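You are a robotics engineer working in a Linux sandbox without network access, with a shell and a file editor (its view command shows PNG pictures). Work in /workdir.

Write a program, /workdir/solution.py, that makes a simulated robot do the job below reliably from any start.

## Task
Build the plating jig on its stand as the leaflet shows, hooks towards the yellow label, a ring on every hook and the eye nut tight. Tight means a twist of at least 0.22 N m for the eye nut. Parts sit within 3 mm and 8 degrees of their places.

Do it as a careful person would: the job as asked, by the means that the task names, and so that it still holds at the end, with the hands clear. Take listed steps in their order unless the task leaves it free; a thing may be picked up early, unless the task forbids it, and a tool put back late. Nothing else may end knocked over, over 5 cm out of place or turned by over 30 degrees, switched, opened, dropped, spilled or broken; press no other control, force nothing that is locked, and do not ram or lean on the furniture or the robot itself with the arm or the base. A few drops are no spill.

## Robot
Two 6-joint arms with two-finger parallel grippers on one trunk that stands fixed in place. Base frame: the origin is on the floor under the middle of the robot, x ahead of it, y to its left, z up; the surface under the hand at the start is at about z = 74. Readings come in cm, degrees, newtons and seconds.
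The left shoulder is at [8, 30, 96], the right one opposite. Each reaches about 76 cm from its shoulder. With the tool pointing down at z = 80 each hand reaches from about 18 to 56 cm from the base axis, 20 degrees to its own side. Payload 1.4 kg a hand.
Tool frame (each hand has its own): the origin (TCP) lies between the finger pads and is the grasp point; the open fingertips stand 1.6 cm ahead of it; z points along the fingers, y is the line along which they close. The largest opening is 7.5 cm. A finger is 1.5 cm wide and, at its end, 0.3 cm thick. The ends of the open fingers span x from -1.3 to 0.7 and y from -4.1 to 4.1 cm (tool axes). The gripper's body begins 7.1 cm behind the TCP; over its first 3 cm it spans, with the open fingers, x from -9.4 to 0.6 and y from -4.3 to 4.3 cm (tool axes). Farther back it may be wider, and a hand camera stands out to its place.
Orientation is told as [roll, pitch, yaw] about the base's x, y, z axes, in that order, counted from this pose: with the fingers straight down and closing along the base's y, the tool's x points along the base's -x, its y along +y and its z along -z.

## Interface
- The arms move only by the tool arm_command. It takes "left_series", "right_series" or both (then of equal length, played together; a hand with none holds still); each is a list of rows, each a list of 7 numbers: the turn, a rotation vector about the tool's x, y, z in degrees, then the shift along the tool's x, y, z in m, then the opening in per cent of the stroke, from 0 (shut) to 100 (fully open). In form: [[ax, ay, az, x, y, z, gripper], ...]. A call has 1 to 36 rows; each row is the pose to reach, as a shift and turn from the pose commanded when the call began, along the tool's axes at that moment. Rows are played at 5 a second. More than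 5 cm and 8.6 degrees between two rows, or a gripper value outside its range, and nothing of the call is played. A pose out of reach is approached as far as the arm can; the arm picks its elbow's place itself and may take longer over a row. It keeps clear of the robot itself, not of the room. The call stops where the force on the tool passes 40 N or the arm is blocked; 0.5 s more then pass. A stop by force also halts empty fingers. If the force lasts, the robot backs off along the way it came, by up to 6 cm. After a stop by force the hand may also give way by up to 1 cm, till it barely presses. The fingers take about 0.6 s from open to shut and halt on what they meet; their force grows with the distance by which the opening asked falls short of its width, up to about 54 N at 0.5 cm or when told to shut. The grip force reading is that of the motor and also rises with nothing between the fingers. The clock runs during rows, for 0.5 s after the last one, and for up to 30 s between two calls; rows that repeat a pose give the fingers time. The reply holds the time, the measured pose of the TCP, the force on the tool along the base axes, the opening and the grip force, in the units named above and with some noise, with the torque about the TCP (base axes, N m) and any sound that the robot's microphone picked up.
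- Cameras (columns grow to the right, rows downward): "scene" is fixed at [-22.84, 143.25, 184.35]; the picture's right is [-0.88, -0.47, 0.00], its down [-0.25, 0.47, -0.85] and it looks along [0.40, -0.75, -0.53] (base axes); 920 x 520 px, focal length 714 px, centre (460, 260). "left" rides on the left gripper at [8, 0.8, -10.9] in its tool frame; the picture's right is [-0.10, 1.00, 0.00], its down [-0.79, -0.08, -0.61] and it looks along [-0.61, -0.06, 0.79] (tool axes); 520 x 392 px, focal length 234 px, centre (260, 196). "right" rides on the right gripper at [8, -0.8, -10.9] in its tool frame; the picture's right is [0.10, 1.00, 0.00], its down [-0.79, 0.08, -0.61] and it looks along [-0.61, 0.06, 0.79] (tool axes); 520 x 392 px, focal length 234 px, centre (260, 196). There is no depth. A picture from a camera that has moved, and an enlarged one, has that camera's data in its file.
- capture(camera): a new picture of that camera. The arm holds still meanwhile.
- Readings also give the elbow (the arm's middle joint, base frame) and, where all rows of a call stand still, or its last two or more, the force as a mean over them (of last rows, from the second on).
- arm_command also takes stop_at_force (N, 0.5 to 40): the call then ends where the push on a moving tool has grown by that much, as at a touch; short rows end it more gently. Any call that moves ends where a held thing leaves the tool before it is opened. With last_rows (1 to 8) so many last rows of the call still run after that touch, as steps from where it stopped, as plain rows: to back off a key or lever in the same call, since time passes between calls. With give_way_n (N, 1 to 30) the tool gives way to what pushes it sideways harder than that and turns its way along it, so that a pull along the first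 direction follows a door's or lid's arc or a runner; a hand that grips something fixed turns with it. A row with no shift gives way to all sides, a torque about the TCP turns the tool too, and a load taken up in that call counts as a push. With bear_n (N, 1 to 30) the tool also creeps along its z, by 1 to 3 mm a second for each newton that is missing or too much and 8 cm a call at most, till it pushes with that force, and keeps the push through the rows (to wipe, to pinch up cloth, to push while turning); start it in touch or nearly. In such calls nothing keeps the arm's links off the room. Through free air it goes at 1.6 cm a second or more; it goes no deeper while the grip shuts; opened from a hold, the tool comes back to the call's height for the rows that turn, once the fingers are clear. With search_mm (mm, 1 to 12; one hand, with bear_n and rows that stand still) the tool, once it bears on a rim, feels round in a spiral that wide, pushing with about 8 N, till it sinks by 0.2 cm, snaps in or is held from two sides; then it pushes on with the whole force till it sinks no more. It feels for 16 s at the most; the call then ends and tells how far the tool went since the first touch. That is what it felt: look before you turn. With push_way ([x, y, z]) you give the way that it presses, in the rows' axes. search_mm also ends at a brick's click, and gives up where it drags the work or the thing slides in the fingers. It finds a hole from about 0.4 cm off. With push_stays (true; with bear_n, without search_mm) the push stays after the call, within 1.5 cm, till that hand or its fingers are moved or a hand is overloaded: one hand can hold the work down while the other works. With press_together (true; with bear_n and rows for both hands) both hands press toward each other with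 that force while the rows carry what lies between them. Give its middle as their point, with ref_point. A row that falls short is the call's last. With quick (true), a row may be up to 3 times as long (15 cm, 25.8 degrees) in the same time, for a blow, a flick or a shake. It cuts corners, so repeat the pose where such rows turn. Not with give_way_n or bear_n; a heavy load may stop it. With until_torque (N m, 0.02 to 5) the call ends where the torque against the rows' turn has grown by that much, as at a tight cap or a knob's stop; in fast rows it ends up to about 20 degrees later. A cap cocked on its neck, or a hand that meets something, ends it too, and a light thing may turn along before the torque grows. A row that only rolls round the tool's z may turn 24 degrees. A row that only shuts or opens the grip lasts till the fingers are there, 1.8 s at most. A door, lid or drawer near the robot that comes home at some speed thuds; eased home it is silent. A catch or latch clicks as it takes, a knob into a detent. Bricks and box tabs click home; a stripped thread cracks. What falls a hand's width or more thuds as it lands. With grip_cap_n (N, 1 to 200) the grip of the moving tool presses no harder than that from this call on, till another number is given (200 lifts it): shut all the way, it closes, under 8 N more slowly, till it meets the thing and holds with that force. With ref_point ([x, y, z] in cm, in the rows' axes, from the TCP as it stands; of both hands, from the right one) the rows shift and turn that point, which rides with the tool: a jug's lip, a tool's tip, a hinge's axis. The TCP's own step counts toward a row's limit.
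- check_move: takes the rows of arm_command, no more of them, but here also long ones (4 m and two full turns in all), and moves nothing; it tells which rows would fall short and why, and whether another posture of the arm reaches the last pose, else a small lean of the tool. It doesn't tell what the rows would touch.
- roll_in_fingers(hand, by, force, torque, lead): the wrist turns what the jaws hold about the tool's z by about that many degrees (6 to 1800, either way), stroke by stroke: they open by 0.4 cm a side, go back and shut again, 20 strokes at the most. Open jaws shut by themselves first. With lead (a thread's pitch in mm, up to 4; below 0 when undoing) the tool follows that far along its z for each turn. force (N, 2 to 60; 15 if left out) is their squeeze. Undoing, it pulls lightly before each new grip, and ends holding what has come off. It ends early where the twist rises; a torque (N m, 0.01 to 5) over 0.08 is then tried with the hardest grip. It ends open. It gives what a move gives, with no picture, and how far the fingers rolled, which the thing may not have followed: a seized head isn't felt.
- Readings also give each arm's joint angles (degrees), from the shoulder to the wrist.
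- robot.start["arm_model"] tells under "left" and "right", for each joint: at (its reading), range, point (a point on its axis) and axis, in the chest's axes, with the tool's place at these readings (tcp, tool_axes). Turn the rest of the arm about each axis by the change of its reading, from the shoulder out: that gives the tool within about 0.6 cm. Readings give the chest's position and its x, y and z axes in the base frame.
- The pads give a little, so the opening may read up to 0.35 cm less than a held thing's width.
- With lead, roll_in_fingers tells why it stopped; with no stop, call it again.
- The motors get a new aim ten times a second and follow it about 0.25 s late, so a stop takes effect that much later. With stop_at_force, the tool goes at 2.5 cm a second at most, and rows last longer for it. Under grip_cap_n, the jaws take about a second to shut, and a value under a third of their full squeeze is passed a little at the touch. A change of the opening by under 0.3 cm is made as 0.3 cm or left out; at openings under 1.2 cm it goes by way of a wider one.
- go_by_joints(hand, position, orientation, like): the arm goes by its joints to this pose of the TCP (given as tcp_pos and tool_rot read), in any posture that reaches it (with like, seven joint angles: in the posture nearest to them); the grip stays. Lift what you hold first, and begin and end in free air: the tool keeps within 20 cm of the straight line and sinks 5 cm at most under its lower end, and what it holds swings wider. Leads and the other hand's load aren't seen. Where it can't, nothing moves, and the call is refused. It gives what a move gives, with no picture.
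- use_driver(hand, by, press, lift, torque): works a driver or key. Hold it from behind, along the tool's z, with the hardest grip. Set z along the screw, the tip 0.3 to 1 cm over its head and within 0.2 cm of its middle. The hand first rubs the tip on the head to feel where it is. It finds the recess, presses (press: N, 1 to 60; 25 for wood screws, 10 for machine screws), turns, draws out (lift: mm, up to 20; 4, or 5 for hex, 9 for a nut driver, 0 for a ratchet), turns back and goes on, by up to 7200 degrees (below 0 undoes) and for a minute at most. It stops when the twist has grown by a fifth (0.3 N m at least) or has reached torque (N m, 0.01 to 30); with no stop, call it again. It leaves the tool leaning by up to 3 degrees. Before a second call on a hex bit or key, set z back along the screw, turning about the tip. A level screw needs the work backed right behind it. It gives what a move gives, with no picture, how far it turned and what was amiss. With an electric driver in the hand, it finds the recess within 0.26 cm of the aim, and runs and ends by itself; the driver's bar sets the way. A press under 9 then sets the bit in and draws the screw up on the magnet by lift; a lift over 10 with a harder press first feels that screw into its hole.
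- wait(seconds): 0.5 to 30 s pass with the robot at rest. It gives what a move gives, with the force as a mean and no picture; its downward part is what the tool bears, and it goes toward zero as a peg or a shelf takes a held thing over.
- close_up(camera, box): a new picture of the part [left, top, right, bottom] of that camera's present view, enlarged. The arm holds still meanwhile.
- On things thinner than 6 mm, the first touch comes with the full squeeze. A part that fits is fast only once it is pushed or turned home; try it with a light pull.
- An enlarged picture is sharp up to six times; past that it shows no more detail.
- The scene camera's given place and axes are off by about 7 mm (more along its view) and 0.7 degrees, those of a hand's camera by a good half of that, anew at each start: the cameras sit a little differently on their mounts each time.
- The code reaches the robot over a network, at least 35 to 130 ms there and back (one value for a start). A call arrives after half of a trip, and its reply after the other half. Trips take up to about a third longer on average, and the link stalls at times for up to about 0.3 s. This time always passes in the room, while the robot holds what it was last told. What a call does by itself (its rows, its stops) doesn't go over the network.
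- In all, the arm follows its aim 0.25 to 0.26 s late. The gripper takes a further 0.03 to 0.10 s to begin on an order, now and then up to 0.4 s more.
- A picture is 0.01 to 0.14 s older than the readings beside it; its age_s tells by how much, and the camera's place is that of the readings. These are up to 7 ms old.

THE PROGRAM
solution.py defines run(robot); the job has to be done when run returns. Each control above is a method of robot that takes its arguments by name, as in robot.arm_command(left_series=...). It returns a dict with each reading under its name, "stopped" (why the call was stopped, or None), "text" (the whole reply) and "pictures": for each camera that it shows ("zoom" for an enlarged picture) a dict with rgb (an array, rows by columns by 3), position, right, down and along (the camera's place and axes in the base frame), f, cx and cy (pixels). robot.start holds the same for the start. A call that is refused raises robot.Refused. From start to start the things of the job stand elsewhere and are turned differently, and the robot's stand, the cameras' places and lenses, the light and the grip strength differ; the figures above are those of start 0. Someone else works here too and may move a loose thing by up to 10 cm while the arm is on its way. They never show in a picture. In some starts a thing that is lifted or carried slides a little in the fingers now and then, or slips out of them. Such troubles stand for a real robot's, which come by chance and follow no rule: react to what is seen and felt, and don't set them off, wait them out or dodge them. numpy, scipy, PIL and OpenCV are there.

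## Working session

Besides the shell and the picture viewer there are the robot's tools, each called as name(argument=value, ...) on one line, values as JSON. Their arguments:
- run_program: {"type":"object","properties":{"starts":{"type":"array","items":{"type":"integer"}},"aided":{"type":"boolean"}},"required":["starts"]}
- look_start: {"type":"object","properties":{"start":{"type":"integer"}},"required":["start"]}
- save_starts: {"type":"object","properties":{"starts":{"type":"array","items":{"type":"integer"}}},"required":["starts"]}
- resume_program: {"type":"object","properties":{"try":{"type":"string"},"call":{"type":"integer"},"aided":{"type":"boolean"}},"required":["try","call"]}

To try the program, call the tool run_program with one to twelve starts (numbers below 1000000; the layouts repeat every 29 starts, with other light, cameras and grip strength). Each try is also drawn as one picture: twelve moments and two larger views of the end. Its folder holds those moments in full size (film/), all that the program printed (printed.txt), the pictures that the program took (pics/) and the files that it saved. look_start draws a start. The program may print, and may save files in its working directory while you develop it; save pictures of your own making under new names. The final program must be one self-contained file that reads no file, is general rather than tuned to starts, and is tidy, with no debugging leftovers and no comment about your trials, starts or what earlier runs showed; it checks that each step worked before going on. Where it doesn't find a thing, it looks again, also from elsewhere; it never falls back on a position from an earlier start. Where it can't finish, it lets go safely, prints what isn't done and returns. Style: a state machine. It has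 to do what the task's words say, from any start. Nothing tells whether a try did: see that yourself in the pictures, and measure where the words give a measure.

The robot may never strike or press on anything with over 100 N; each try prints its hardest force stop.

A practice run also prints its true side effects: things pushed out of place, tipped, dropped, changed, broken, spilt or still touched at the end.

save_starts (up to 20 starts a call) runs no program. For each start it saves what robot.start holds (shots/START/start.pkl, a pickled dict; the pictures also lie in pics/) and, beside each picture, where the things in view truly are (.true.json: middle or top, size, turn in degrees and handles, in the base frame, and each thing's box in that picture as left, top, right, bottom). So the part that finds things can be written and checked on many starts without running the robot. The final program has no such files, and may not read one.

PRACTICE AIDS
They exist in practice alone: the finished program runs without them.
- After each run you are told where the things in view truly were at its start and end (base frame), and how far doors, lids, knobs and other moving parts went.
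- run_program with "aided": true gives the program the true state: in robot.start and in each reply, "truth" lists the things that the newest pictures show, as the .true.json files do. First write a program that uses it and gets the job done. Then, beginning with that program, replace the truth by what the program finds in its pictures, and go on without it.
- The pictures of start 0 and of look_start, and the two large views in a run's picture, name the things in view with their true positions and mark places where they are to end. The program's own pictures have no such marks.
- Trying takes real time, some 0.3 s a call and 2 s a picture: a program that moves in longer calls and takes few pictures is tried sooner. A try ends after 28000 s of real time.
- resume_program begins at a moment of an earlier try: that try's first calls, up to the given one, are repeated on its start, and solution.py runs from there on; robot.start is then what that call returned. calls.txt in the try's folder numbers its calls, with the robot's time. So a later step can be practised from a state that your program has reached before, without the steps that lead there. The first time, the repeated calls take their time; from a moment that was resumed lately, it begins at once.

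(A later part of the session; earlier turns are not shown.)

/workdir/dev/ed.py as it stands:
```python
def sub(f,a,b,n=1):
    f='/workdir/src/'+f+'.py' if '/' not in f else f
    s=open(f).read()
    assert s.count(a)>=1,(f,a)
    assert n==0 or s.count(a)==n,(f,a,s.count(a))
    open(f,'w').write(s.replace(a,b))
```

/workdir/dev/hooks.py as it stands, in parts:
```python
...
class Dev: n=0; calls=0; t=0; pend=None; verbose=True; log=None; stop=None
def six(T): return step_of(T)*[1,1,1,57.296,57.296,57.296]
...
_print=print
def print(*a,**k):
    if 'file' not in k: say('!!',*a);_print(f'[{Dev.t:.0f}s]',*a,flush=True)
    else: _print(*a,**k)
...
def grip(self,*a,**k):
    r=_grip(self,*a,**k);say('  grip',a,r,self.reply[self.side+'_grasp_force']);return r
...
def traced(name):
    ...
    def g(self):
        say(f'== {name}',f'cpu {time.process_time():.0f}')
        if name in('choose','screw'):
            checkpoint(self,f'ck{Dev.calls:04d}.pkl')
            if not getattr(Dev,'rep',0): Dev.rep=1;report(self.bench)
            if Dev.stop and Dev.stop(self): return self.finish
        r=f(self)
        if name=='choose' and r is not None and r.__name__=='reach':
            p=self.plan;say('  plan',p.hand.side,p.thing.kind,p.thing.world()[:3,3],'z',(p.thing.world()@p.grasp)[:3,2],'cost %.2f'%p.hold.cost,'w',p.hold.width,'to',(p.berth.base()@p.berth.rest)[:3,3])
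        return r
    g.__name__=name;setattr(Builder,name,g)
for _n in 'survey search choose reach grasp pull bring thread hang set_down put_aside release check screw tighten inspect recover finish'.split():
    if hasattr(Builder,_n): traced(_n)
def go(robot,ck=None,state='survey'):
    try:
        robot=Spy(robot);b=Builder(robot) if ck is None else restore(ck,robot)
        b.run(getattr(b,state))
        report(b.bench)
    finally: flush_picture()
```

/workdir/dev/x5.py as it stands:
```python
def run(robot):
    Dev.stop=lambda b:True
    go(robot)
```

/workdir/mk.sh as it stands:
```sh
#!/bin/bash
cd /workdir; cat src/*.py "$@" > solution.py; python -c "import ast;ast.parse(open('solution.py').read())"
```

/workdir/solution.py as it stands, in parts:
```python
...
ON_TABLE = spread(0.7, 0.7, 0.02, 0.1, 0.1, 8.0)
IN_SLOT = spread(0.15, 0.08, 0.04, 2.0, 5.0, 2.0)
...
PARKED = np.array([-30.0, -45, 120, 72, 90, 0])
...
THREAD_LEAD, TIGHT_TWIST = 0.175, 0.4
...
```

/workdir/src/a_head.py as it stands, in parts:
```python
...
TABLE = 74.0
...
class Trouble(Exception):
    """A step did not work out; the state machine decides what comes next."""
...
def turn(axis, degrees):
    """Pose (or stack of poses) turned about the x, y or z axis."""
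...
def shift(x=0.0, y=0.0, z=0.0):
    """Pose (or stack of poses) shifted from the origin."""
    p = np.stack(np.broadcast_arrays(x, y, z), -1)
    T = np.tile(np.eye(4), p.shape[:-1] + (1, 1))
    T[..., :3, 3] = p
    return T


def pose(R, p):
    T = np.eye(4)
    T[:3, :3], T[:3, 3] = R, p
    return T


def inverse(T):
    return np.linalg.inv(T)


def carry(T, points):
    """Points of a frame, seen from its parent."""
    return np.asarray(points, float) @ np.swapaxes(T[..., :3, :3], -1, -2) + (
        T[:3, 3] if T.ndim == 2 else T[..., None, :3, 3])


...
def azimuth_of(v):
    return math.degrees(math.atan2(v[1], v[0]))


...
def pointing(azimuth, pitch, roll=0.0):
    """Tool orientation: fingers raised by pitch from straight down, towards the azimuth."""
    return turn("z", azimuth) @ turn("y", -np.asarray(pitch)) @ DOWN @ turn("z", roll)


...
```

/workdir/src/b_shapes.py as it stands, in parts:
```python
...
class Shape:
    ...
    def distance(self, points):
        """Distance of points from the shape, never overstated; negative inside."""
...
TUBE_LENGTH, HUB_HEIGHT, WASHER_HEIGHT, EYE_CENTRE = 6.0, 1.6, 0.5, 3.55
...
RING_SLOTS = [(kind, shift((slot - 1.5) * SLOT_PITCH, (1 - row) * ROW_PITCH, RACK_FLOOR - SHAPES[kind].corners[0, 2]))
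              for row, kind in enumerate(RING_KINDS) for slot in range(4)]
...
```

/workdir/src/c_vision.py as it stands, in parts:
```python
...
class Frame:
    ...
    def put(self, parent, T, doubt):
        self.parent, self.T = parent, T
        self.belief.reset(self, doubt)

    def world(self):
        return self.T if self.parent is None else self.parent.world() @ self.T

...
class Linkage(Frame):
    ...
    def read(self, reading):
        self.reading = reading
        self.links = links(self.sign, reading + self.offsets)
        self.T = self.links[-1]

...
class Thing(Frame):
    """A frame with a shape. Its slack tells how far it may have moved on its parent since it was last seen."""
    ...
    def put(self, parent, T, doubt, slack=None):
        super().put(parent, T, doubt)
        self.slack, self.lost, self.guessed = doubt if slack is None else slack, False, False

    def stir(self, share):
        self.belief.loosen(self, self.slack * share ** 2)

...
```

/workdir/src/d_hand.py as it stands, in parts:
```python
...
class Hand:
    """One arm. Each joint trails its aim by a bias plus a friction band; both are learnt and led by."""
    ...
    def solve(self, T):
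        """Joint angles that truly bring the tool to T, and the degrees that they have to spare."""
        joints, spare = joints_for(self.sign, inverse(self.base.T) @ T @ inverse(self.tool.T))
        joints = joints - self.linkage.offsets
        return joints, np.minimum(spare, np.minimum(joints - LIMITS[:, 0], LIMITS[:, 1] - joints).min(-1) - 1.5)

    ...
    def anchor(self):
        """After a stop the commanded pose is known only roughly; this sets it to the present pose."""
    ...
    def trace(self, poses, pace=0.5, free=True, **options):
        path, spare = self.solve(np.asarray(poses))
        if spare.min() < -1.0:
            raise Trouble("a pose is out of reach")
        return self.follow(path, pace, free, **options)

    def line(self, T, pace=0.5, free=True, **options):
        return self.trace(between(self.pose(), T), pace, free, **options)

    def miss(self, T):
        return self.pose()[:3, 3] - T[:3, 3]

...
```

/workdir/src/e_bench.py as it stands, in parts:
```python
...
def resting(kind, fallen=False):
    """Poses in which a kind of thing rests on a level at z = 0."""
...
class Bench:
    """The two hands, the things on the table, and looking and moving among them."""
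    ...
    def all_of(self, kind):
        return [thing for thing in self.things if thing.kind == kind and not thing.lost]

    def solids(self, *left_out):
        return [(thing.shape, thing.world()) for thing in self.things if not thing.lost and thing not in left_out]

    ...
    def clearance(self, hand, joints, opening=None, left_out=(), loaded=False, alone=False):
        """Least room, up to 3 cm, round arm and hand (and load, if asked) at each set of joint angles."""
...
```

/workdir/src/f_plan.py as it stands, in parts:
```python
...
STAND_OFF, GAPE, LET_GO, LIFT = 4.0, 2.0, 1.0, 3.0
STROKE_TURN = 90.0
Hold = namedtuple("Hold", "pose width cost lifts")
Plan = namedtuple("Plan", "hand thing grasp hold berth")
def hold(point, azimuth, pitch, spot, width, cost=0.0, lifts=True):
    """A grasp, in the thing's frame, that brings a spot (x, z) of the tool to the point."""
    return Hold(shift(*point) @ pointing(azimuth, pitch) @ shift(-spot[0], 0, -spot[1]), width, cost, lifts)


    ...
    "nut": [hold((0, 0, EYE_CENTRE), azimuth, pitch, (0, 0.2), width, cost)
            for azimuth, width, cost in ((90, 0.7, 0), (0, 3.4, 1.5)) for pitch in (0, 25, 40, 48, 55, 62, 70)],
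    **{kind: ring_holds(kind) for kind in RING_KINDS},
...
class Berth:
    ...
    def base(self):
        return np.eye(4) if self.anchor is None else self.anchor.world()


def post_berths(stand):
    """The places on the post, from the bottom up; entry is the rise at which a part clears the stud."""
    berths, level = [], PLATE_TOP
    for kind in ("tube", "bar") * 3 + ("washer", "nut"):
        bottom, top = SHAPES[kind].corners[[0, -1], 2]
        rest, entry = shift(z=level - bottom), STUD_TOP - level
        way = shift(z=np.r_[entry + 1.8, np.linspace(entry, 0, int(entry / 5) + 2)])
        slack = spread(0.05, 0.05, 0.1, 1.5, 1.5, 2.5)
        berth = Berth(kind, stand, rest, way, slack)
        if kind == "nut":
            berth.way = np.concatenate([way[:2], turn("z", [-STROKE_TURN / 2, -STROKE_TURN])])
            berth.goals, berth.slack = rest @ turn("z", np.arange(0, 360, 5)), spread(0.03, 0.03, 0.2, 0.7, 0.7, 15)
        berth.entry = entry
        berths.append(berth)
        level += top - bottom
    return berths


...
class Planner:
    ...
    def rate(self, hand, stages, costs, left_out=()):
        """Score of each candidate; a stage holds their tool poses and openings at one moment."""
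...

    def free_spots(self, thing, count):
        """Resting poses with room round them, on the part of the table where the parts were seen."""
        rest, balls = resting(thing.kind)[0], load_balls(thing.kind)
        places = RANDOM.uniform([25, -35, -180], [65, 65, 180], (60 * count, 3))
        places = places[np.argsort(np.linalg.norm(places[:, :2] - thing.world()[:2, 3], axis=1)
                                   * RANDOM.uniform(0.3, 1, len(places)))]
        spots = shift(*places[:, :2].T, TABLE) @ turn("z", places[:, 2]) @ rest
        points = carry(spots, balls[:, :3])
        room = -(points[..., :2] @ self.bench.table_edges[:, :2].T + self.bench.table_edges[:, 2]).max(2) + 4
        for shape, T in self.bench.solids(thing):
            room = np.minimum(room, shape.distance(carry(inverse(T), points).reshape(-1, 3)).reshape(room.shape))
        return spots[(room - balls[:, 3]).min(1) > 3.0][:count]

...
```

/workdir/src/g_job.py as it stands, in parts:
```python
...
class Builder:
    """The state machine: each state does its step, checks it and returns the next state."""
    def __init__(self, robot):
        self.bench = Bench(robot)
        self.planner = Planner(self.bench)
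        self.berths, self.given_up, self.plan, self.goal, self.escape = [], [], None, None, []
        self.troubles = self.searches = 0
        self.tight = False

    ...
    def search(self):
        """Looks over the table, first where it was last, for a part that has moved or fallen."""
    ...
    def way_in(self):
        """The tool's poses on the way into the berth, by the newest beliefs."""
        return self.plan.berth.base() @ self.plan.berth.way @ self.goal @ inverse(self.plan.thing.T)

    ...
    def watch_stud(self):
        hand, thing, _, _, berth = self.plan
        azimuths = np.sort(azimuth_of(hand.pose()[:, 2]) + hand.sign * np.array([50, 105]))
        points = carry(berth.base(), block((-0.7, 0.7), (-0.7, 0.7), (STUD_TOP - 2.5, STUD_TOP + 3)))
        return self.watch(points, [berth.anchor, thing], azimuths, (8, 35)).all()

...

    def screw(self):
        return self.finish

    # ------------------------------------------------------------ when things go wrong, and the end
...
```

```bash
cd /workdir; cat > dev/mock.py <<'E'
# offline dry run: ideal arms, no pictures.  usage: python dev/mock.py layouts...
import sys,glob,pickle,time,os
src=''.join(open(f).read() for f in sorted(glob.glob('/workdir/src/*.py')))
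open('/tmp/mock_src%d.py'%os.getpid(),'w').write(src)
exec(compile(src,'/tmp/mock_src%d.py'%os.getpid(),'exec'))
np.set_printoptions(precision=1,suppress=True,linewidth=200)
LAY=pickle.load(open('/workdir/dev/lay.pkl','rb'));START=pickle.load(open('/workdir/shots/0/start.pkl','rb'))
V=int(os.environ.get('V',0))
class R:
    start=START
    class Refused(Exception):pass
class M: t=0;pics=0;b=None;state='';worst={}
def play(self,aims,**o):
    aims=np.array(aims);M.t+=len(aims)/5+0.7
    b=M.b.bench;p=M.b.plan
    out=[p.thing] if p is not None and M.state not in('reach','bring') else []
    c=b.clearance(self,aims,left_out=out,opening=self.width if self.opening==0 else self.opening).min()
    if c<M.worst.get(M.state,(0.1,))[0]: M.worst[M.state]=(round(c,2),p and p.thing.kind)
    self.aim=self.joints=self.reading=aims[-1].copy();self.linkage.read(self.joints)
    self.width=self.opening if self.opening>0 else p.hold.width
    self.reply={'stopped':None,'text':''}
    return True
Hand.play=play;Hand.learn_lag=lambda *a:None
def look(self,hand,things,*a,**k): M.pics+=1;return [True]*len(things)
Bench.look=look;Bench.fit_fingers=lambda *a:None
def stand_of(l): r=min(LAY[l]['large ring']);return np.array([r[0]+13.1,r[1]+22.2])
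def build(l,seed):
    rng=np.random.default_rng(seed)
    b=M.b=Builder(R());be=b.bench;s=stand_of(l)
    for h in be.hands:
        h.lag[:]=0;h.aim=h.joints=h.reading=PARKED.copy();h.linkage.read(h.joints)
    def add(kind,x,y,yaw):
        t=Thing(be.belief,kind,None,shift(x,y,TABLE)@turn('z',yaw)@resting(kind)[0],ON_TABLE);be.things.append(t);return t
    add('stand',*s,0);rack=add('rack',*(s+[-6.8,-30]),0)
    be.things+=[Thing(be.belief,k,rack,T,IN_SLOT) for k,T in RING_SLOTS]
    add('leaflet',*(s+([13.5,-rng.uniform(15,28)] if seed%2 else [12,-17])),0 if seed%2 else -20)
    for x,y,a in LAY[l]['hook bar']:
        T=shift(x,y)@turn('z',a+90)@shift(1.15);add('bar',T[0,3],T[1,3],a+90)
    for x,y,a in LAY[l]['spacer tube']: add('tube',x,y,a)
    spots=[np.array(t[:2])-stand_of(k) for k in range(28) for t in LAY[k]['spacer tube']]+[(-24,-32),(-23,-43),(-20,-20)]*6
    for kind in ['tube']*(3-len(LAY[l]['spacer tube']))+['bar']*(3-len(LAY[l]['hook bar']))+['washer','nut']:
        for _ in range(999):
            p=s+spots[rng.integers(len(spots))] if kind!='bar' else s+[rng.uniform(-25,10),rng.uniform(25,40)]
            pts=np.array([[*p,TABLE+0.7]]) if kind!='bar' else np.array([[p[0],p[1]+d,TABLE+.7] for d in(-12,-6,0,6,12)])
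            if p[0]>23 and min(sh.distance(carry(inverse(T),pts)).min() for sh,T in be.solids())>4:break
        add(kind,*p,rng.uniform(0,360)*(kind!='bar'))
    b.begin();return b
def traced(name):
    f=getattr(Builder,name)
    def g(self):
        M.state=name;t=time.process_time();r=f(self);M.cpu[name]=M.cpu.get(name,0)+time.process_time()-t
        if name=='choose' and r.__name__=='reach':
            p=self.plan;tag=p.hand.side[0].upper()+p.thing.kind[:2]+('' if p.berth.anchor else '~' if p.hold.lifts else '>');M.seq.append(tag)
            if V: print(tag,p.thing.world()[:3,3],(p.thing.world()@p.grasp)[:3,2],p.hold.cost,(p.berth.base()@p.berth.rest)[:3,3],'t',round(M.t))
            if len(M.seq)>45: return self.finish
        return r
    g.__name__=name;setattr(Builder,name,g)
for n in 'choose reach grasp pull bring thread hang set_down put_aside release check screw inspect recover finish'.split():
    if hasattr(Builder,n): traced(n)
if __name__=='__main__':
  for a in sys.argv[1:]:
    l,_,seed=a.partition(':');l=int(l);M.t=M.pics=0;M.worst={};M.cpu={};M.seq=[]
    b=build(l,int(seed or l));print('---',l,stand_of(l));b.run(b.choose)
    print(' '.join(M.seq),'| t',round(M.t),'pics',M.pics,M.worst,{k:round(v) for k,v in M.cpu.items() if v>3},flush=True)
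E
python - <<'E'
import sys;sys.path.insert(0,'/workdir/dev')
from ed import sub
sub('g_job','''            return self.finish
        corners = np.vstack([carry(T, shape.corners) for shape, T in bench.solids()])
        bench.surveyed, bench.table_edges = True, ConvexHull(corners[:, :2]).equations
        self.berths = post_berths(bench.all_of("stand")[0])
        return self.choose
''','''            return self.finish
        return self.begin

    def begin(self):
        corners = np.vstack([carry(T, shape.corners) for shape, T in self.bench.solids()])
        self.bench.surveyed, self.bench.table_edges = True, ConvexHull(corners[:, :2]).equations
        self.berths = post_berths(self.bench.all_of("stand")[0])
        return self.choose
''')
E
export OMP_NUM_THREADS=1 OPENBLAS_NUM_THREADS=1; time V=1 python dev/mock.py 0
```

```text
--- 0 [59.5  8.5]
Ltu [41.3 -6.6 77. ] [-0.1 -0.8 -0.5] 0.0 [59.5  8.5 78.4] t 0
Lba [37.1 34.5 74. ] [ 0.8 -0.1 -0.6] 0.2 [59.5  8.5 81.4] t 45
Lla [ 46.4 -13.7  77.3] [ 0.2 -0.6 -0.8] 0.3955578512396694 [57.  20.5 79.8] t 85
Lla [ 50.6 -13.7  77.3] [ 0.3 -0.7 -0.7] 0.0625 [57.  12.5 79.8] t 122
Rla [ 54.8 -13.7  77.3] [ 0.2  0.4 -0.9] 0.3955578512396694 [57.  -3.5 79.8] t 158
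Rla [ 59.  -13.7  77.3] [ 0.3  0.7 -0.7] 0.3625 [57.   4.5 79.8] t 186
Ltu [46.6 21.9 77. ] [ 0.4 -0.7 -0.5] 0.0 [59.5  8.5 86. ] t 218
Lba~ [49.8 40.8 74. ] [-0.1  0.5 -0.9] 0.0 [50.5 40.  74. ] t 255
Lba [50.5 40.  74. ] [ 0.2  0.7 -0.6] 0.2 [59.5  8.5 89. ] t 279
Rtr [ 46.4 -21.5  76.6] [ 0.2 -0.6 -0.8] 0.3955578512396694 [57.  -3.5 87.4] t 323
Rtr [ 59.  -21.5  76.6] [ 0.5 -0.1 -0.8] 0.9947314049586777 [57.  20.5 87.4] t 360
Rtr [ 50.6 -21.5  76.6] [-0.   0.6 -0.8] 0.3330578512396694 [57.   4.5 87.4] t 400
Rtr [ 54.8 -21.5  76.6] [ 0.5 -0.1 -0.8] 0.9947314049586777 [57.  12.5 87.4] t 432
Rtu~ [66.3 -5.4 77. ] [ 0.3  0.7 -0.6] 0.0 [52.4 -4.3 77. ] t 461
Ltu [52.4 -4.3 77. ] [ 0.6 -0.6 -0.5] 0.0 [59.5  8.5 93.6] t 486
Lba> [72.2 36.8 74. ] [ 0.5 -0.4 -0.7] 0.5 [60.3 35.6 74. ] t 526
Lba [60.3 35.6 74. ] [ 0.5  0.6 -0.7] 0.2 [59.5  8.5 96.6] t 548
Rsm [ 50.6 -29.3  76.7] [-0.   0.1 -1. ] 0.3330578512396694 [57.  -3.5 95.7] t 580
Rsm [ 54.8 -29.3  76.7] [ 0.2 -0.1 -1. ] 0.3955578512396694 [57.   4.5 95.7] t 617
Rsm [ 59.  -29.3  76.7] [ 0.9 -0.  -0.5] 1.7200000000000002 [57.  12.5 95.7] t 652
Rsm [ 46.4 -29.3  76.7] [ 0.9 -0.  -0.5] 1.7200000000000002 [57.  20.5 95.7] t 687
Lwa [ 35.5 -23.5  74.2] [ 0.4 -0.7 -0.6] 0.5 [59.5  8.5 98.5] t 723
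not done: ['nut']
Ltu Lba Lla Lla Rla Rla Ltu Lba~ Lba Rtr Rtr Rtr Rtr Rtu~ Ltu Lba> Lba Rsm Rsm Rsm Rsm Lwa | t 762 pics 170 {'grasp': (np.float64(-0.0), 'triangle ring'), 'thread': (np.float64(0.04), 'washer')} {'choose': 17, 'reach': 7, 'bring': 12}
real	0m38.024s
user	0m36.622s
sys	0m1.332s
```

```bash
cd /workdir; cat > /tmp/n1.py <<'E'
import sys;sys.path.insert(0,'/workdir/dev')
from mock import *
S=np.array([stand_of(l) for l in range(29)]);print(S.T)
for l in (0,13,np.argmin(S[:,0]),28):
    b=build(int(l),0);be=b.bench;s=stand_of(l);print('stand',s)
    for h in be.hands:
        a0=azimuth_of(s-h.origin[:2,3]);out=[]
        for pitch in (20,30,40,48,55,62,70,78,85):
            az=a0+np.arange(-120,121,3.)
            T=shift(*s,TABLE+24.7+EYE_CENTRE+0.6)@pointing(az,pitch)@shift(0,0,-0.2)
            q,sp=h.solve(T);c=be.clearance(h,q,opening=5.0,alone=True);ok=(sp>3)&(c>0.2)
            out.append(f'{pitch}:'+(f'{az[ok].min()-a0:.0f}..{az[ok].max()-a0:.0f}'+('' if np.ptp(np.flatnonzero(ok))+1==ok.sum() else '*') if ok.any() else '-'))
        print(' ',h.side,round(a0),round(np.linalg.norm(s-h.origin[:2,3]),1),' '.join(out))
E
OMP_NUM_THREADS=1 python /tmp/n1.py
```

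```text
[[59.5 54.5 49.5 54.5 54.5 49.5 54.5 54.5 54.5 49.5 54.5 49.5 59.5 54.5 44.5 49.5 59.5 49.5 54.5 49.5 59.5 54.5 49.5 54.5 59.5 54.5 49.5 54.5 49.5]
 [ 8.5 18.5 18.5  8.5  8.5 23.5  8.5 13.5 18.5  8.5 13.5 13.5  3.5  3.5 18.5 23.5  3.5 13.5  8.5 18.5 13.5 18.5 23.5  8.5  8.5 13.5 23.5 18.5 43.5]]
stand [59.5  8.5]
  left -22 57.7 20:- 30:- 40:- 48:-33..33 55:-45..45 62:-51..51 70:-60..60 78:-63..63 85:-60..60
  right 36 65.9 20:- 30:- 40:- 48:- 55:- 62:-18..18 70:-36..36 78:-45..45 85:-54..54
stand [54.5  3.5]
  left -29 55.3 20:- 30:- 40:-21..21 48:-42..42 55:-51..51 62:-57..57 70:-63..63 78:-66..66 85:-60..60
  right 35 58.9 20:- 30:- 40:- 48:-24..24 55:-39..39 62:-48..48 70:-57..57 78:-63..63 85:-60..60
stand [44.5 18.5]
  left -17 40.2 20:-54..54 30:-66..66 40:-69..69 48:-72..72 55:-72..72 62:-72..72 70:-69..69 78:-60..60 85:-54..54
  right 52 61.9 20:- 30:- 40:- 48:- 55:-24..24 62:-39..39 70:-48..48 78:-57..57 85:-60..60
stand [49.5 43.5]
  left 17 45.5 20:-21..21 30:-54..54 40:-63..63 48:-69..69 55:-69..69 62:-69..69 70:-69..69 78:-63..63 85:-57..57
  right 59 85.4 20:- 30:- 40:- 48:- 55:- 62:- 70:- 78:- 85:-
```

```bash
cd /workdir; python - <<'E'
import sys;sys.path.insert(0,'/workdir/dev')
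from ed import sub
sub('f_plan','''turn("z", [-STROKE_TURN / 2, -STROKE_TURN])])''','''turn("z", [-FIRST_TURN / 2, -FIRST_TURN])])''')
sub('f_plan','STROKE_TURN = 90.0\n','FIRST_TURN, WIDE_GAPE = 70.0, 5.4\n')
sub('f_plan','''for pitch in (0, 25, 40, 48, 55, 62, 70)],''','''for pitch in (25, 40, 48, 54, 57)],''')
sub('f_plan','''    def free_spots(self''','''    def swing(self, hand, eye):
        """The pitch and the middle azimuth at which a hand best swings through a quarter turn round a point."""
        pitches, middles = (grid.ravel() for grid in np.meshgrid(np.arange(35, 76, 5), np.arange(-20, 21, 10)))
        middles = middles + azimuth_of(eye - hand.origin[:3, 3])
        stages = [(shift(*eye) @ pointing(middles + aside, pitches), np.full(len(pitches), WIDE_GAPE))
                  for aside in (-50, 0, 50)]
        best = np.argmax(self.rate(hand, stages, np.abs(pitches - 55) / 100, self.bench.all_of("nut")))
        return pitches[best], middles[best]

    def free_spots(self''')
sub('g_job','''    def screw(self):
        return self.finish
''','''    # ------------------------------------------------------------ the nut

    def round_stud(self, T, degrees, sink=0.0):
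        """Poses that carry T clockwise round the stud while it sinks."""
        base, share = self.plan.berth.base(), np.linspace(0, 1, int(abs(degrees) / 4) + 2)
        return base @ shift(z=-sink * share) @ turn("z", -degrees * share) @ inverse(base) @ T

    def screw(self):
        """Sets the held nut on the stud and gives it its first turn."""
        hand, nut, _, _, berth = self.plan
        T = shift(z=-0.45) @ self.way_in()[1]
        hand.line(T, 0.08, free=False)
        self.watch_stud()
        hand.trace(self.round_stud(T, FIRST_TURN, 0.1), 0.4, free=False)
        self.watch_stud()
        seen = inverse(berth.base()) @ nut.world()
        hand.load, self.escape = None, []
        nut.put(berth.anchor, shift(z=seen[2, 3]) @ turn("z", azimuth_of(seen[:, 0])), berth.slack)
        hand.grip(WIDE_GAPE, 3)
        self.swing = self.planner.swing(hand, carry(nut.world(), (0, 0, EYE_CENTRE)))
        return self.wind

    def wind(self):
        """One stroke: the open hand swings back round the nut's eye, grips it and turns it."""
        hand, nut, _, _, berth = self.plan
        pitch, middle = self.swing

        def start():
            back = (middle + 53 - azimuth_of(nut.world()[:, 0])) % 90
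            eye = carry(berth.base(), (0, 0, nut.T[2, 3] + EYE_CENTRE))
            return shift(*eye) @ pointing(middle + 53 - back, pitch) @ shift(z=-0.2), 98 - back

        hand.anchor()
        hand.line(start()[0], 1.0)
        nut.stir(0.5)
        if not self.bench.look(hand, [berth.anchor, nut], carry(nut.world(), nut.shape.corners), 2.0)[1]:
            raise Trouble("the nut does not show on the stud")
        T, degrees = start()
        hand.line(T, 0.3)
        print("nut", six(nut.T), "seat", berth.rest[2, 3], "deg", degrees, "miss", hand.miss(T))
        hand.grip(0, 4)
        before, t0 = hand.pose(), hand.reply[hand.side + "_wrist_torque"]
        arc = self.round_stud(T, degrees, THREAD_LEAD * degrees / 360)
        ran = hand.trace(arc, 0.6, free=False, until_torque=TIGHT_TWIST)
        turned = azimuth_of(before[:, 1]) - azimuth_of(hand.pose()[:, 1])
        print("  turned", turned % 360, "w", hand.width, t0, hand.reply[hand.side + "_wrist_torque"], hand.reply["stopped"])
        nut.T = shift(z=-THREAD_LEAD * (turned % 360) / 360) @ nut.T @ turn("z", -turned)
        hand.grip(WIDE_GAPE, 3)
        self.strokes += 1
        self.stops += not ran
        if self.stops < 3 and self.strokes < 40:
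            return self.wind
        berth.thing = nut
        hand.anchor()
        hand.line(hand.pose() @ shift(z=-STAND_OFF), 0.3)
        return self.choose
''')
sub('g_job','self.troubles = self.searches = 0\n        self.tight','self.troubles = self.searches = self.strokes = self.stops = 0\n        self.tight')
sub('/workdir/dev/hooks.py',"release check screw tighten","release check screw wind tighten")
sub('/workdir/dev/hooks.py',"""            if Dev.stop and""","""            if getattr(Dev,'only',None): self.berths=[b for k,b in enumerate(self.berths) if k in Dev.only];Dev.only=None
            if Dev.stop and""")
E
cat > dev/x5.py <<'E'
def run(robot):
    import re
    m=re.search(r'start(\d+)',os.getcwd());s=int(m.group(1)) if m else None
    _print(os.getcwd())
    if s is None: s=int(robot.start['left_tcp_pos'][0]*100)
    if s%2: Dev.only=(6,7)
    else: Dev.only=(0,1)
    go(robot)
E
./mk.sh dev/hooks.py dev/x5.py; export OMP_NUM_THREADS=1 OPENBLAS_NUM_THREADS=1; sed -i 's/^class M:/six=lambda T:0\nclass M:/' dev/mock.py; sed -i "s/self.reply={'stopped':None,'text':''}/self.reply={'stopped':None,'text':'',self.side+'_wrist_torque':0}/; s/check screw inspect/check screw wind inspect/" dev/mock.py; python dev/mock.py 0 | tail -8 | cut -c1-300
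```

```text
nut 0 seat 24.700000000000003 deg 89.99999999999997 miss [-0.  0. -0.]
  turned 89.99999999999997 w 0.7 0 0 None
nut 0 seat 24.700000000000003 deg 90.0 miss [-0.  0.  0.]
  turned 90.00000000000003 w 0.7 0 0 None
nut 0 seat 24.700000000000003 deg 90.0 miss [-0. -0.  0.]
  turned 90.00000000000004 w 0.7 0 0 None
not done: []
Ltu Lba Lla Lla Rla Rla Ltu Lba~ Lba Rtr Rtr Rtr Rtr Rtu~ Ltu Lba> Lba Rsm Rsm Rsm Rsm Lwa Lnu | t 1384 pics 219 {'grasp': (np.float64(-0.0), 'triangle ring'), 'thread': (np.float64(0.04), 'washer'), 'wind': (np.float64(-2.27), 'nut')} {'choose': 16, 'reach': 7, 'bring': 12}
```

run_program(starts=[0,5,13,20])

```text
start 0: the program ran to its end; ended at 304 s after 191 calls; force stops 1, the hardest at 45 N; side effects: rack spacer2 is still touched; picture: runs/017_start0/film.png
truly, at the start (base frame, cm): spacer tube middle [46.6, 21.9, 77.0], turned 49.0 degrees; hook bar middle [36.0, 34.7, 74.8], turned -101.0 degrees; large ring middle [46.4, -13.7, 77.4], turned -90.0 degrees; large ring middle [50.2, -13.7, 77.4], turned -90.0 degrees; large ring middle [54.4, -13.7, 77.4], turned -90.0 degrees; large ring middle [59.0, -13.7, 77.4], turned -90.0 degrees; spacer tube middle [66.3, -5.4, 77.0], turned -152.0 degrees; hook bar middle [50.9, 41.0, 74.8], turned 101.0 degrees; triangle ring middle [46.2, -21.5, 77.1], turned -90.0 degrees; triangle ring middle [50.4, -21.5, 77.1], turned -90.0 degrees; triangle ring middle [54.6, -21.5, 77.1], turned -90.0 degrees; triangle ring middle [58.8, -21.5, 77.1], turned -90.0 degrees; spacer tube middle [41.3, -6.6, 77.0], turned 170.0 degrees; hook bar middle [71.5, 35.9, 74.8], turned -39.0 degrees; small ring middle [46.0, -29.3, 76.7], turned -90.0 degrees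; small ring middle [50.2, -29.3, 76.7], turned -90.0 degrees
truly, at the end (base frame, cm): spacer tube middle [46.6, 21.9, 77.0], turned 49.0 degrees; hook bar middle [36.0, 34.7, 74.8], turned -101.0 degrees; large ring middle [46.4, -13.7, 77.4], turned -90.0 degrees; large ring middle [50.2, -13.7, 77.4], turned -90.0 degrees; large ring middle [54.4, -13.7, 77.4], turned -90.0 degrees; large ring middle [59.0, -13.7, 77.4], turned -90.0 degrees; spacer tube middle [66.3, -5.4, 77.0], turned -152.0 degrees; hook bar middle [50.9, 41.0, 74.8], turned 101.0 degrees; triangle ring middle [46.2, -21.5, 77.1], turned -90.0 degrees; triangle ring middle [50.4, -21.5, 77.1], turned -90.0 degrees; triangle ring middle [54.6, -21.5, 77.1], turned -90.0 degrees; triangle ring middle [58.8, -21.5, 77.1], turned -90.0 degrees; spacer tube middle [59.5, 8.5, 94.6], turned -101.0 degrees; hook bar middle [71.5, 35.9, 74.8], turned -39.0 degrees; small ring middle [46.0, -29.3, 76.7], turned -90.0 degrees; small ring middle [50.2, -29.3, 76.7], turned -90.0 degrees
/workdir/runs/017_start0
[83s] thread: the tube does not go down the post
[107s] thread: the tube does not go down the post
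[128s] thread: the tube does not go down the post
[153s] thread: the tube does not go down the post
[172s] thread: the tube does not go down the post
[192s] thread: the tube does not go down the post
[210s] thread: the tube does not go down the post
[228s] thread: the tube does not go down the post
[247s] thread: the tube does not go down the post
[262s] thread: the tube does not go down the post
[279s] thread: the tube does not go down the post
[298s] thread: the tube does not go down the post
[299s] the left hand is not parked: the arm was stopped: stopped in row 6 (left hand): the force on the tool passed its limit at 45 N (the readings are from after the stop); the commanded pose is now the measured one
[304s] not done: ['tube', 'bar']

start 5: the program ran to its end; ended at 458 s after 233 calls; force stops 0; side effects: none; picture: runs/017_start5/film.png
truly, at the start (base frame, cm): spacer tube middle [28.2, 13.8, 77.0], turned -115.0 degrees; hook bar middle [30.4, 58.4, 74.8], turned 86.0 degrees; large ring middle [36.4, 1.3, 77.4], turned -90.0 degrees; large ring middle [40.2, 1.3, 77.4], turned -90.0 degrees; large ring middle [44.4, 1.3, 77.4], turned -90.0 degrees; large ring middle [49.0, 1.3, 77.4], turned -90.0 degrees; spacer tube middle [58.5, 14.6, 77.0], turned -152.0 degrees; hook bar middle [42.7, 55.5, 74.8], turned -94.0 degrees; triangle ring middle [36.2, -6.5, 77.1], turned -90.0 degrees; triangle ring middle [40.4, -6.5, 77.1], turned -90.0 degrees; triangle ring middle [44.6, -6.5, 77.1], turned -90.0 degrees; triangle ring middle [48.8, -6.5, 77.1], turned -90.0 degrees; spacer tube middle [57.0, 22.1, 77.0], turned -47.0 degrees; hook bar middle [70.6, 48.7, 74.8], turned 67.0 degrees; small ring middle [36.0, -14.3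, 76.7], turned -90.0 degrees; small ring middle [40.2, -14.3, 76.7], turned -90.0 degrees
truly, at the end (base frame, cm): spacer tube middle [28.2, 13.8, 77.0], turned -115.0 degrees; hook bar middle [30.4, 58.4, 74.8], turned 86.0 degrees; large ring middle [36.4, 1.3, 77.4], turned -90.0 degrees; large ring middle [40.2, 1.3, 77.4], turned -90.0 degrees; large ring middle [44.4, 1.3, 77.4], turned -90.0 degrees; large ring middle [49.0, 1.3, 77.4], turned -90.0 degrees; spacer tube middle [58.5, 14.6, 77.0], turned -152.0 degrees; hook bar middle [42.7, 55.5, 74.8], turned -94.0 degrees; triangle ring middle [36.2, -6.5, 77.1], turned -90.0 degrees; triangle ring middle [40.4, -6.5, 77.1], turned -90.0 degrees; triangle ring middle [44.6, -6.5, 77.1], turned -90.0 degrees; triangle ring middle [48.8, -6.5, 77.1], turned -90.0 degrees; spacer tube middle [57.0, 22.1, 77.0], turned -47.0 degrees; hook bar middle [70.6, 48.7, 74.8], turned 67.0 degrees; small ring middle [36.0, -14.3, 76.7], turned -90.0 degrees; small ring middle [40.2, -14.3, 76.7], turned -90.0 degrees
 -0.07, 0.06] None
[246s] nut [  -0.03   -0.01   24.86    1.94    0.31 -145.02] seat 24.700000000000003 deg 88.01662717081064 miss [ 0.03  0.   -0.15]
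[254s]   turned 87.95075434374526 w 3.38 [0.01, 0.1, 0.01] [0.21, -0.11, 0.13] None
[262s] nut [ -0.03  -0.01  24.84  -0.75  -1.53 130.41] seat 24.700000000000003 deg 93.56249714307863 miss [-0.08 -0.08  0.02]
[272s]   turned 93.5645466131059 w 0.68 [-0.15, -0.11, -0.08] [0.02, -0.05, 0.09] None
[280s] nut [-0.04 -0.02 24.8   0.21 -1.62 34.55] seat 24.700000000000003 deg 87.95092442238598 miss [-0.07 -0.04  0.03]
[288s]   turned 88.24516631158178 w 3.38 [0.12, 0.05, 0.09] [0.09, -0.14, 0.09] None
[296s] nut [ -0.04  -0.01  24.77   1.3   -0.73 -49.85] seat 24.700000000000003 deg 93.64525821168962 miss [0.03 0.05 0.23]
[305s]   turned 93.92221495167028 w 0.68 [-0.06, 0.16, -0.07] [0.02, -0.04, 0.13] None
[313s] nut [  -0.05   -0.01   24.47    2.24    0.73 -142.91] seat 24.700000000000003 deg 90.83124565540885 miss [-0.04 -0.02 -0.03]
[322s]   turned 90.78065433305477 w 3.38 [-0.1, -0.09, -0.1] [0.16, 0.02, 0.09] None
[330s] nut [ -0.04  -0.02  24.45  -0.85  -1.99 125.69] seat 24.700000000000003 deg 89.48091652211758 miss [ 0.02  0.15 -0.21]
[338s]   turned 89.62190744896667 w 0.68 [-0.11, -0.4, 0.07] [0.12, 0.03, 0.08] None
[345s] nut [-0.05 -0.02 24.39  0.45 -1.98 35.27] seat 24.700000000000003 deg 89.3238395957712 miss [-0.03  0.01 -0.4 ]
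[353s]   turned 89.71755712620109 w 3.38 [0.0, 0.14, 0.05] [0.23, -0.23, 0.07] None
[361s] nut [ -0.05  -0.02  24.47   1.83  -1.03 -51.8 ] seat 24.700000000000003 deg 92.23018153138574 miss [ 0.01  0.13 -0.11]
[367s]   turned 21.98050330535851 w 0.68 [-0.11, -0.09, -0.14] [0.2, -0.04, 0.04] stopped in row 8 (left hand): the torque grew by the amount asked; the commanded pose is now the measured one
[370s] wind: the nut does not show on the stud
[420s] nut [  0.    -0.    24.24  -0.15  -0.04 -98.65] seat 24.700000000000003 deg 44.65132031295548 miss [ 0.12 -0.52  1.54]
[426s]   turned 44.51802118830186 w 0.0 [-0.21, 0.08, -0.11] [0.03, -0.03, -0.02] stopped in row 16 (left hand): the held thing left the tool; the commanded pose is now the measured one
[439s] nut [ -0.01  -0.01  24.66  -0.46   2.44 169.76] seat 24.700000000000003 deg 43.14342068042855 miss [ 0.31 -0.1   1.43]
[445s]   turned 41.4500539263006 w 0.0 [0.07, 0.21, 0.17] [-0.01, 0.07, -0.06] stopped in row 15 (left hand): the held thing left the tool; the commanded pose is now the measured one
[458s] not done: []

start 13: the program ran to its end; ended at 187 s after 128 calls; force stops 0; side effects: none; picture: runs/017_start13/film.png
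truly, at the start (base frame, cm): spacer tube middle [30.1, -17.4, 77.0], turned 142.0 degrees; hook bar middle [38.2, 36.4, 74.8], turned 90.0 degrees; large ring middle [41.4, -18.7, 77.4], turned -90.0 degrees; large ring middle [45.2, -18.7, 77.4], turned -90.0 degrees; large ring middle [49.4, -18.7, 77.4], turned -90.0 degrees; large ring middle [54.0, -18.7, 77.4], turned -90.0 degrees; spacer tube middle [66.5, 5.3, 77.0], turned 57.0 degrees; hook bar middle [48.6, 34.6, 74.8], turned -91.0 degrees; triangle ring middle [41.2, -26.5, 77.1], turned -90.0 degrees; triangle ring middle [45.4, -26.5, 77.1], turned -90.0 degrees; triangle ring middle [49.6, -26.5, 77.1], turned -90.0 degrees; triangle ring middle [53.8, -26.5, 77.1], turned -90.0 degrees; hook bar middle [72.7, 22.5, 74.8], turned 166.0 degrees; small ring middle [41.0, -34.3, 76.7], turned -90.0 degrees; small ring middle [45.2, -34.3, 76.7], turned -90.0 degrees; small ring middle [49.4, -34.3, 76.7], turned -90.0 degrees
truly, at the end (base frame, cm): spacer tube middle [30.1, -17.4, 77.0], turned 142.0 degrees; hook bar middle [38.2, 36.4, 74.8], turned 90.0 degrees; large ring middle [41.4, -18.7, 77.4], turned -90.0 degrees; large ring middle [45.2, -18.7, 77.4], turned -90.0 degrees; large ring middle [49.4, -18.7, 77.4], turned -90.0 degrees; large ring middle [54.0, -18.7, 77.4], turned -90.0 degrees; spacer tube middle [66.5, 5.3, 77.0], turned 57.0 degrees; hook bar middle [48.6, 34.6, 74.8], turned -91.0 degrees; triangle ring middle [41.2, -26.5, 77.1], turned -90.0 degrees; triangle ring middle [45.4, -26.5, 77.1], turned -90.0 degrees; triangle ring middle [49.6, -26.5, 77.1], turned -90.0 degrees; triangle ring middle [53.8, -26.5, 77.1], turned -90.0 degrees; spacer tube middle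 [35.6, 0.4, 77.0], turned -11.0 degrees; hook bar middle [72.7, 22.5, 74.8], turned 166.0 degrees; small ring middle [41.0, -34.3, 76.7], turned -90.0 degrees; small ring middle [45.2, -34.3, 76.7], turned -90.0 degrees
/workdir/runs/017_start13
[157s] wind: the nut does not show on the stud
[187s] not done: ['nut']

start 20: the program ran to its end; ended at 396 s after 306 calls; force stops 0; side effects: rack big2 is still touched; picture: runs/017_start20/film.png
truly, at the start (base frame, cm): spacer tube middle [40.7, 4.0, 77.0], turned -80.0 degrees; hook bar middle [36.5, 40.0, 74.8], turned -79.0 degrees; large ring middle [46.4, -8.7, 77.4], turned -90.0 degrees; large ring middle [50.2, -8.7, 77.4], turned -90.0 degrees; large ring middle [54.4, -8.7, 77.4], turned -90.0 degrees; large ring middle [59.0, -8.7, 77.4], turned -90.0 degrees; spacer tube middle [46.9, 44.4, 77.0], turned 164.0 degrees; hook bar middle [59.5, 27.2, 74.8], turned 1.0 degrees; triangle ring middle [46.2, -16.5, 77.1], turned -90.0 degrees; triangle ring middle [50.4, -16.5, 77.1], turned -90.0 degrees; triangle ring middle [54.6, -16.5, 77.1], turned -90.0 degrees; triangle ring middle [58.8, -16.5, 77.1], turned -90.0 degrees; spacer tube middle [45.9, 2.2, 77.0], turned -1.0 degrees; hook bar middle [74.9, 47.5, 74.8], turned -65.0 degrees; small ring middle [46.0, -24.3, 76.7], turned -90.0 degrees; small ring middle [50.2, -24.3, 76.7], turned -90.0 degrees
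truly, at the end (base frame, cm): spacer tube middle [59.5, 13.4, 78.6], turned -18.0 degrees; hook bar middle [58.4, 13.5, 82.4], turned -91.0 degrees; large ring middle [46.4, -8.7, 77.4], turned -90.0 degrees; large ring middle [50.2, -8.7, 77.4], turned -90.0 degrees; large ring middle [19.1, 37.6, 101.8], turned 21.0 degrees; large ring middle [59.0, -8.7, 77.4], turned -90.0 degrees; spacer tube middle [46.9, 44.4, 77.0], turned 164.0 degrees; hook bar middle [59.5, 27.2, 74.8], turned 1.0 degrees; triangle ring middle [46.2, -16.5, 77.1], turned -90.0 degrees; triangle ring middle [50.4, -16.5, 77.1], turned -90.0 degrees; triangle ring middle [54.6, -16.5, 77.1], turned -90.0 degrees; triangle ring middle [58.8, -16.5, 77.1], turned -90.0 degrees; spacer tube middle [45.9, 2.2, 77.0], turned -1.0 degrees; hook bar middle [74.9, 47.5, 74.8], turned -65.0 degrees; small ring middle [46.0, -24.3, 76.7], turned -90.0 degrees; small ring middle [50.2, -24.3, 76.7], turned -90.0 degrees
/workdir/runs/017_start20
[131s] thread: the bar does not go down the post
[142s] thread: the bar does not go down the post
[169s] thread: the bar does not go down the post
[182s] thread: the bar does not go down the post
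[219s] thread: the bar does not go down the post
[230s] thread: the bar does not go down the post
[241s] thread: the bar does not go down the post
[253s] thread: the bar does not go down the post
[264s] thread: the bar does not go down the post
[295s] thread: the bar does not go down the post
[372s] hang: the large ring does not show before its hook
[373s] hang: the large ring does not show before its hook
[375s] hang: the large ring does not show before its hook
[376s] hang: the large ring does not show before its hook
[378s] hang: the large ring does not show before its hook
[380s] hang: the large ring does not show before its hook
[381s] hang: the large ring does not show before its hook
[383s] hang: the large ring does not show before its hook
[384s] hang: the large ring does not show before its hook
[386s] hang: the large ring does not show before its hook
[388s] hang: the large ring does not show before its hook
[389s] hang: the large ring does not show before its hook
[396s] not done: ['large ring', 'large ring', 'large ring', 'large ring']
```

```bash
cd /workdir; awk '/== choose/{f=1} f' runs/017_start0/log.txt | head -75 | cut -c1-150
```

```text
[35s c28] == choose cpu 3
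[35s c28] stand [60.    8.3  74.02  0.01  0.06 -0.54] 
[35s c28] leaflet [ 76.75 -15.02  74.07  -0.06   0.21  -7.25] 
[35s c28] tube [ 47.51  21.86  77.    -0.    -0.14 162.57] 
[35s c28] tube [41.81 -6.58 77.    0.01 -0.06 46.4 ] 
[35s c28] tube [ 66.79  -5.7   77.01   0.05   0.   -39.05] 
[35s c28] bar [73.45 36.45 73.99  0.11  0.08 50.35] 
[35s c28] nut [ 34.91 -22.33  74.02  -0.01  -0.05 112.71] 
[35s c28] washer [  44.96    5.66   74.25    0.02    0.01 -115.54] 
[35s c28] rack [ 52.82 -21.7   73.99   0.09  -0.06  -1.61] 
[35s c28] bar [ 38.2   34.64  73.99   0.     0.01 -11.78] 
[35s c28] bar [  50.89   40.8    73.97   -0.      0.02 -170.6 ] 
[35s c28] left [ 0.4   0.21 -0.89 -2.42 -0.02  0.8 ] [ 5.5  30.56 95.49  0.18 -0.95 -0.18] lag [-0.2   0.17 -0.13  0.06 -0.4  -0.23  0.68  0.88  0.98 
[35s c28] right [-0.36  0.21 -0.15  0.23  1.12 -0.13] [  6.27 -30.35  96.27   0.04   0.19  -0.16] lag [ 0.35  0.14 -0.07 -0.12  0.14  0.13  0.36  0.89
[35s c28]   plan left tube [41.81 -6.58 77.  ] z [-0.11 -0.84 -0.53] cost 0.00 w 2.8 to [60.    8.3  78.42]
[35s c28] == reach cpu 3
[41s c29]   mv l 23 at [42.27 -2.52 81.13] miss [-0.09 -0.05  0.03] 0.1 F [-3.8, 2.3, 0.6] w 4.81
[41s c30]   p18 l f686 tube ok q0.99 n146 s2 [ 0.36 -0.35  0.29 -0.31 -0.6   0.4 ]
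[41s c30] == grasp cpu 3
[42s c31]   mv l 5 at [42.12 -4.74 79.97] miss [-0.04 -0.    0.16] 0.5 F [-3.4, 2.6, 1.5] w 4.81
[42s c32]   p19 l f598 tube ok q0.97 n147 s1 [ 0.02 -0.08  0.   -0.12 -0.16 -2.18]
[44s c33]   mv l 5 at [42.22 -6.11 79.29] miss [ 0.24 -0.11  0.29] 0.8 F [-4.3, 2.3, 1.3] w 4.81
[47s c34]   mv l 9 at [42.04 -6.05 79.24] miss [ 0.06 -0.07  0.26] 0.4 F [-3.6, 2.4, 1.8] w 4.81
[50s c35]   mv l 9 at [41.94 -5.99 79.11] miss [-0.03 -0.01  0.13] 0.3 F [-2.9, 2.4, 2.0] w 4.81
[51s c36]   grip (0, 4) 2.7 54.1
[53s c37]   mv l 6 at [41.65 -5.82 80.59] miss [-0.4   0.23 -1.58] 1.8 F [0.1, -0.2, -2.2] w 2.7
[53s c38]   p20 l f547 tube ok q0.96 n110 s2 [-0.02 -0.16  0.06 -1.19 -0.44 -0.04]
[53s c38] == bring cpu 3
[59s c39]   mv l 23 at [ 59.34   8.6  106.23] miss [ 0.14  0.29 -0.66] 0.6 F [1.2, -1.0, 1.0] w 2.7
[59s c39] == thread cpu 3
[59s c40]   p21 l f388 stand ok q0.87 n38 s1 [ 0.2  -0.02  0.26 -0.06 -0.25 -0.05]
[59s c40]   p21 l f388 tube ok q0.97 n78 s0 [ 0.01 -0.   -0.01 -0.1   0.55 -0.07]
[59s c41]   p22 l f615 stand ok q0.88 n67 s3 [ 0.07 -0.07 -0.03 -0.14  0.04 -0.57]
[59s c41]   p22 l f615 tube ok q1.00 n87 s0 [ 0.   -0.   -0.    0.02  0.14 -0.02]
[63s c42]   mv r 12 at [ 46.46  -6.98 108.11] miss [-0.37  0.24 -0.3 ] 0.4 F [-4.2, -2.2, -3.5] w 7.51
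[63s c43]   p23 r f1168 stand ok q1.00 n73 s5 [ 1.37 -0.    0.49 -0.28 -1.09 -0.27]
[63s c43]   p23 r f1168 tube ok q0.96 n77 s2 [ 0.11  0.04 -0.08  0.05 -0.09  0.05]
[65s c44]   mv l 8 at [ 59.29   8.15 104.46] miss [ 0.02 -0.25 -1.16] 1.9 F [5.5, -3.1, 2.7] w 2.7
[68s c45]   mv l 9 at [ 59.47   8.45 104.45] miss [ 0.19  0.04 -1.15] 1.3 F [5.3, -3.9, 2.3] w 2.7
[70s c46]   mv l 9 at [ 59.49   8.52 104.58] miss [ 0.21  0.1  -0.98] 1.1 F [6.1, -4.5, 1.5] w 2.7
[73s c47]   mv l 9 at [ 59.45   8.55 104.71] miss [ 0.17  0.13 -0.87] 0.7 F [6.0, -4.0, 0.7] w 2.7
[73s c48]   p24 l f619 stand ok q0.67 n45 s2 [ 0.07  0.17 -0.04  0.06  0.03 -0.3 ]
[73s c48]   p24 l f619 tube ok q0.98 n99 s0 [ 0.   -0.    0.   -0.06  0.03  0.  ]
[73s c49]   p25 r f1168 stand ok q0.87 n53 s1 [ 0.03 -0.03 -0.08 -0.06  0.07 -0.2 ]
[73s c49]   p25 r f1168 tube ok q0.72 n86 s1 [-0.03 -0.11 -0.    0.18  0.07 -0.04]
[76s c50]   mv l 10 at [ 59.19   8.49 103.82] miss [-0.04  0.03 -0.47] 0.9 F [5.4, -4.2, 2.2] w 2.7
[79s c51]   mv l 10 at [ 59.35   8.52 101.86] miss [ 0.12  0.07 -0.22] 0.4 F [5.3, -4.0, 1.7] w 2.7
[81s c52]   mv l 5 at [ 59.26   8.24 100.07] miss [ 0.04 -0.21 -0.08] 0.5 F [6.4, -2.0, 0.9] w 2.7
[83s c53]   mv l 8 at [59.37  8.32 97.  ] miss [ 0.16 -0.13  1.76] 1.8 F [-1.0, -1.6, 5.9] w 2.7
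[83s c53] !! thread: the tube does not go down the post
[83s c53] == recover cpu 3
[88s c54]   mv l 19 at [ 58.87   8.36 107.68] miss [-0.36 -0.08  0.81] 1.1 F [-6.6, 3.9, -4.7] w 2.7
[88s c54] == bring cpu 3
[89s c55]   mv l 2 at [ 58.88   8.37 107.82] miss [-0.35 -0.06  0.96] 1.1 F [-4.7, 2.4, -2.8] w 2.7
[89s c55] == thread cpu 3
[89s c56]   p26 l f388 stand ok q1.00 n22 s2 [ 0.1  -0.35  0.26 -0.25 -0.25 -0.11]
[89s c56]   p26 l f388 tube ok q0.99 n78 s0 [-0.   -0.01  0.   -0.18  0.13 -0.08]
[89s c57]   p27 l f664 stand ok q0.77 n65 s0 [-0.05  0.05  0.02  0.11  0.01 -0.18]
[89s c57]   p27 l f664 tube ok q1.00 n64 s0 [-0.   -0.   -0.    0.01  0.11 -0.  ]
[89s c58]   p28 r f1168 stand ok q0.94 n66 s0 [ 0.1   0.05 -0.04  0.01 -0.06 -0.03]
[89s c58]   p28 r f1168 tube ok q1.00 n67 s4 [-0.17 -0.16  0.13 -0.22  0.19 -0.18]
[92s c59]   mv l 7 at [ 58.77   7.72 106.35] miss [-0.43 -0.58  0.74] 0.7 F [0.7, -0.1, 2.0] w 2.7
[94s c60]   mv l 9 at [ 59.05   8.16 105.95] miss [-0.16 -0.16  0.37] 0.5 F [3.3, -3.2, 1.6] w 2.7
[97s c61]   mv l 9 at [ 59.09   8.27 105.63] miss [-0.11 -0.06  0.07] 0.1 F [3.1, -2.3, 2.1] w 2.7
[97s c62]   p29 l f619 stand ok q0.88 n64 s2 [-0.01 -0.06 -0.04 -0.14  0.07 -0.56]
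[97s c62]   p29 l f619 tube ok q0.99 n94 s0 [-0.   -0.   -0.   -0.02  0.04  0.01]
[97s c63]   p30 r f1168 stand ok q0.94 n67 s2 [ 0.01  0.04 -0.01 -0.01 -0.01 -0.12]
[97s c63]   p30 r f1168 tube ok q0.74 n86 s0 [-0.05 -0.04  0.01  0.09  0.01 -0.01]
[100s c64]   mv l 10 at [ 59.11   8.19 103.83] miss [ 0.01 -0.05 -0.44] 0.5 F [3.7, -2.3, 1.6] w 2.7
[103s c65]   mv l 10 at [ 59.17   8.13 101.44] miss [ 0.07 -0.11 -0.63] 0.7 F [4.0, -2.4, 1.3] w 2.7
[105s c66]   mv l 5 at [59.19  8.21 99.75] miss [ 0.09 -0.04 -0.39] 0.3 F [4.7, -2.5, 0.7] w 2.7
[107s c67]   mv l 8 at [59.28  8.26 96.15] miss [0.18 0.02 0.92] 0.9 F [-0.1, -1.9, 2.3] w 2.7
[107s c67] !! thread: the tube does not go down the post
[107s c67] == recover cpu 4
[112s c68]   mv l 19 at [ 58.97   8.33 107.34] miss [-0.14  0.08  0.48] 0.6 F [-5.7, 2.2, -3.0] w 2.7
```

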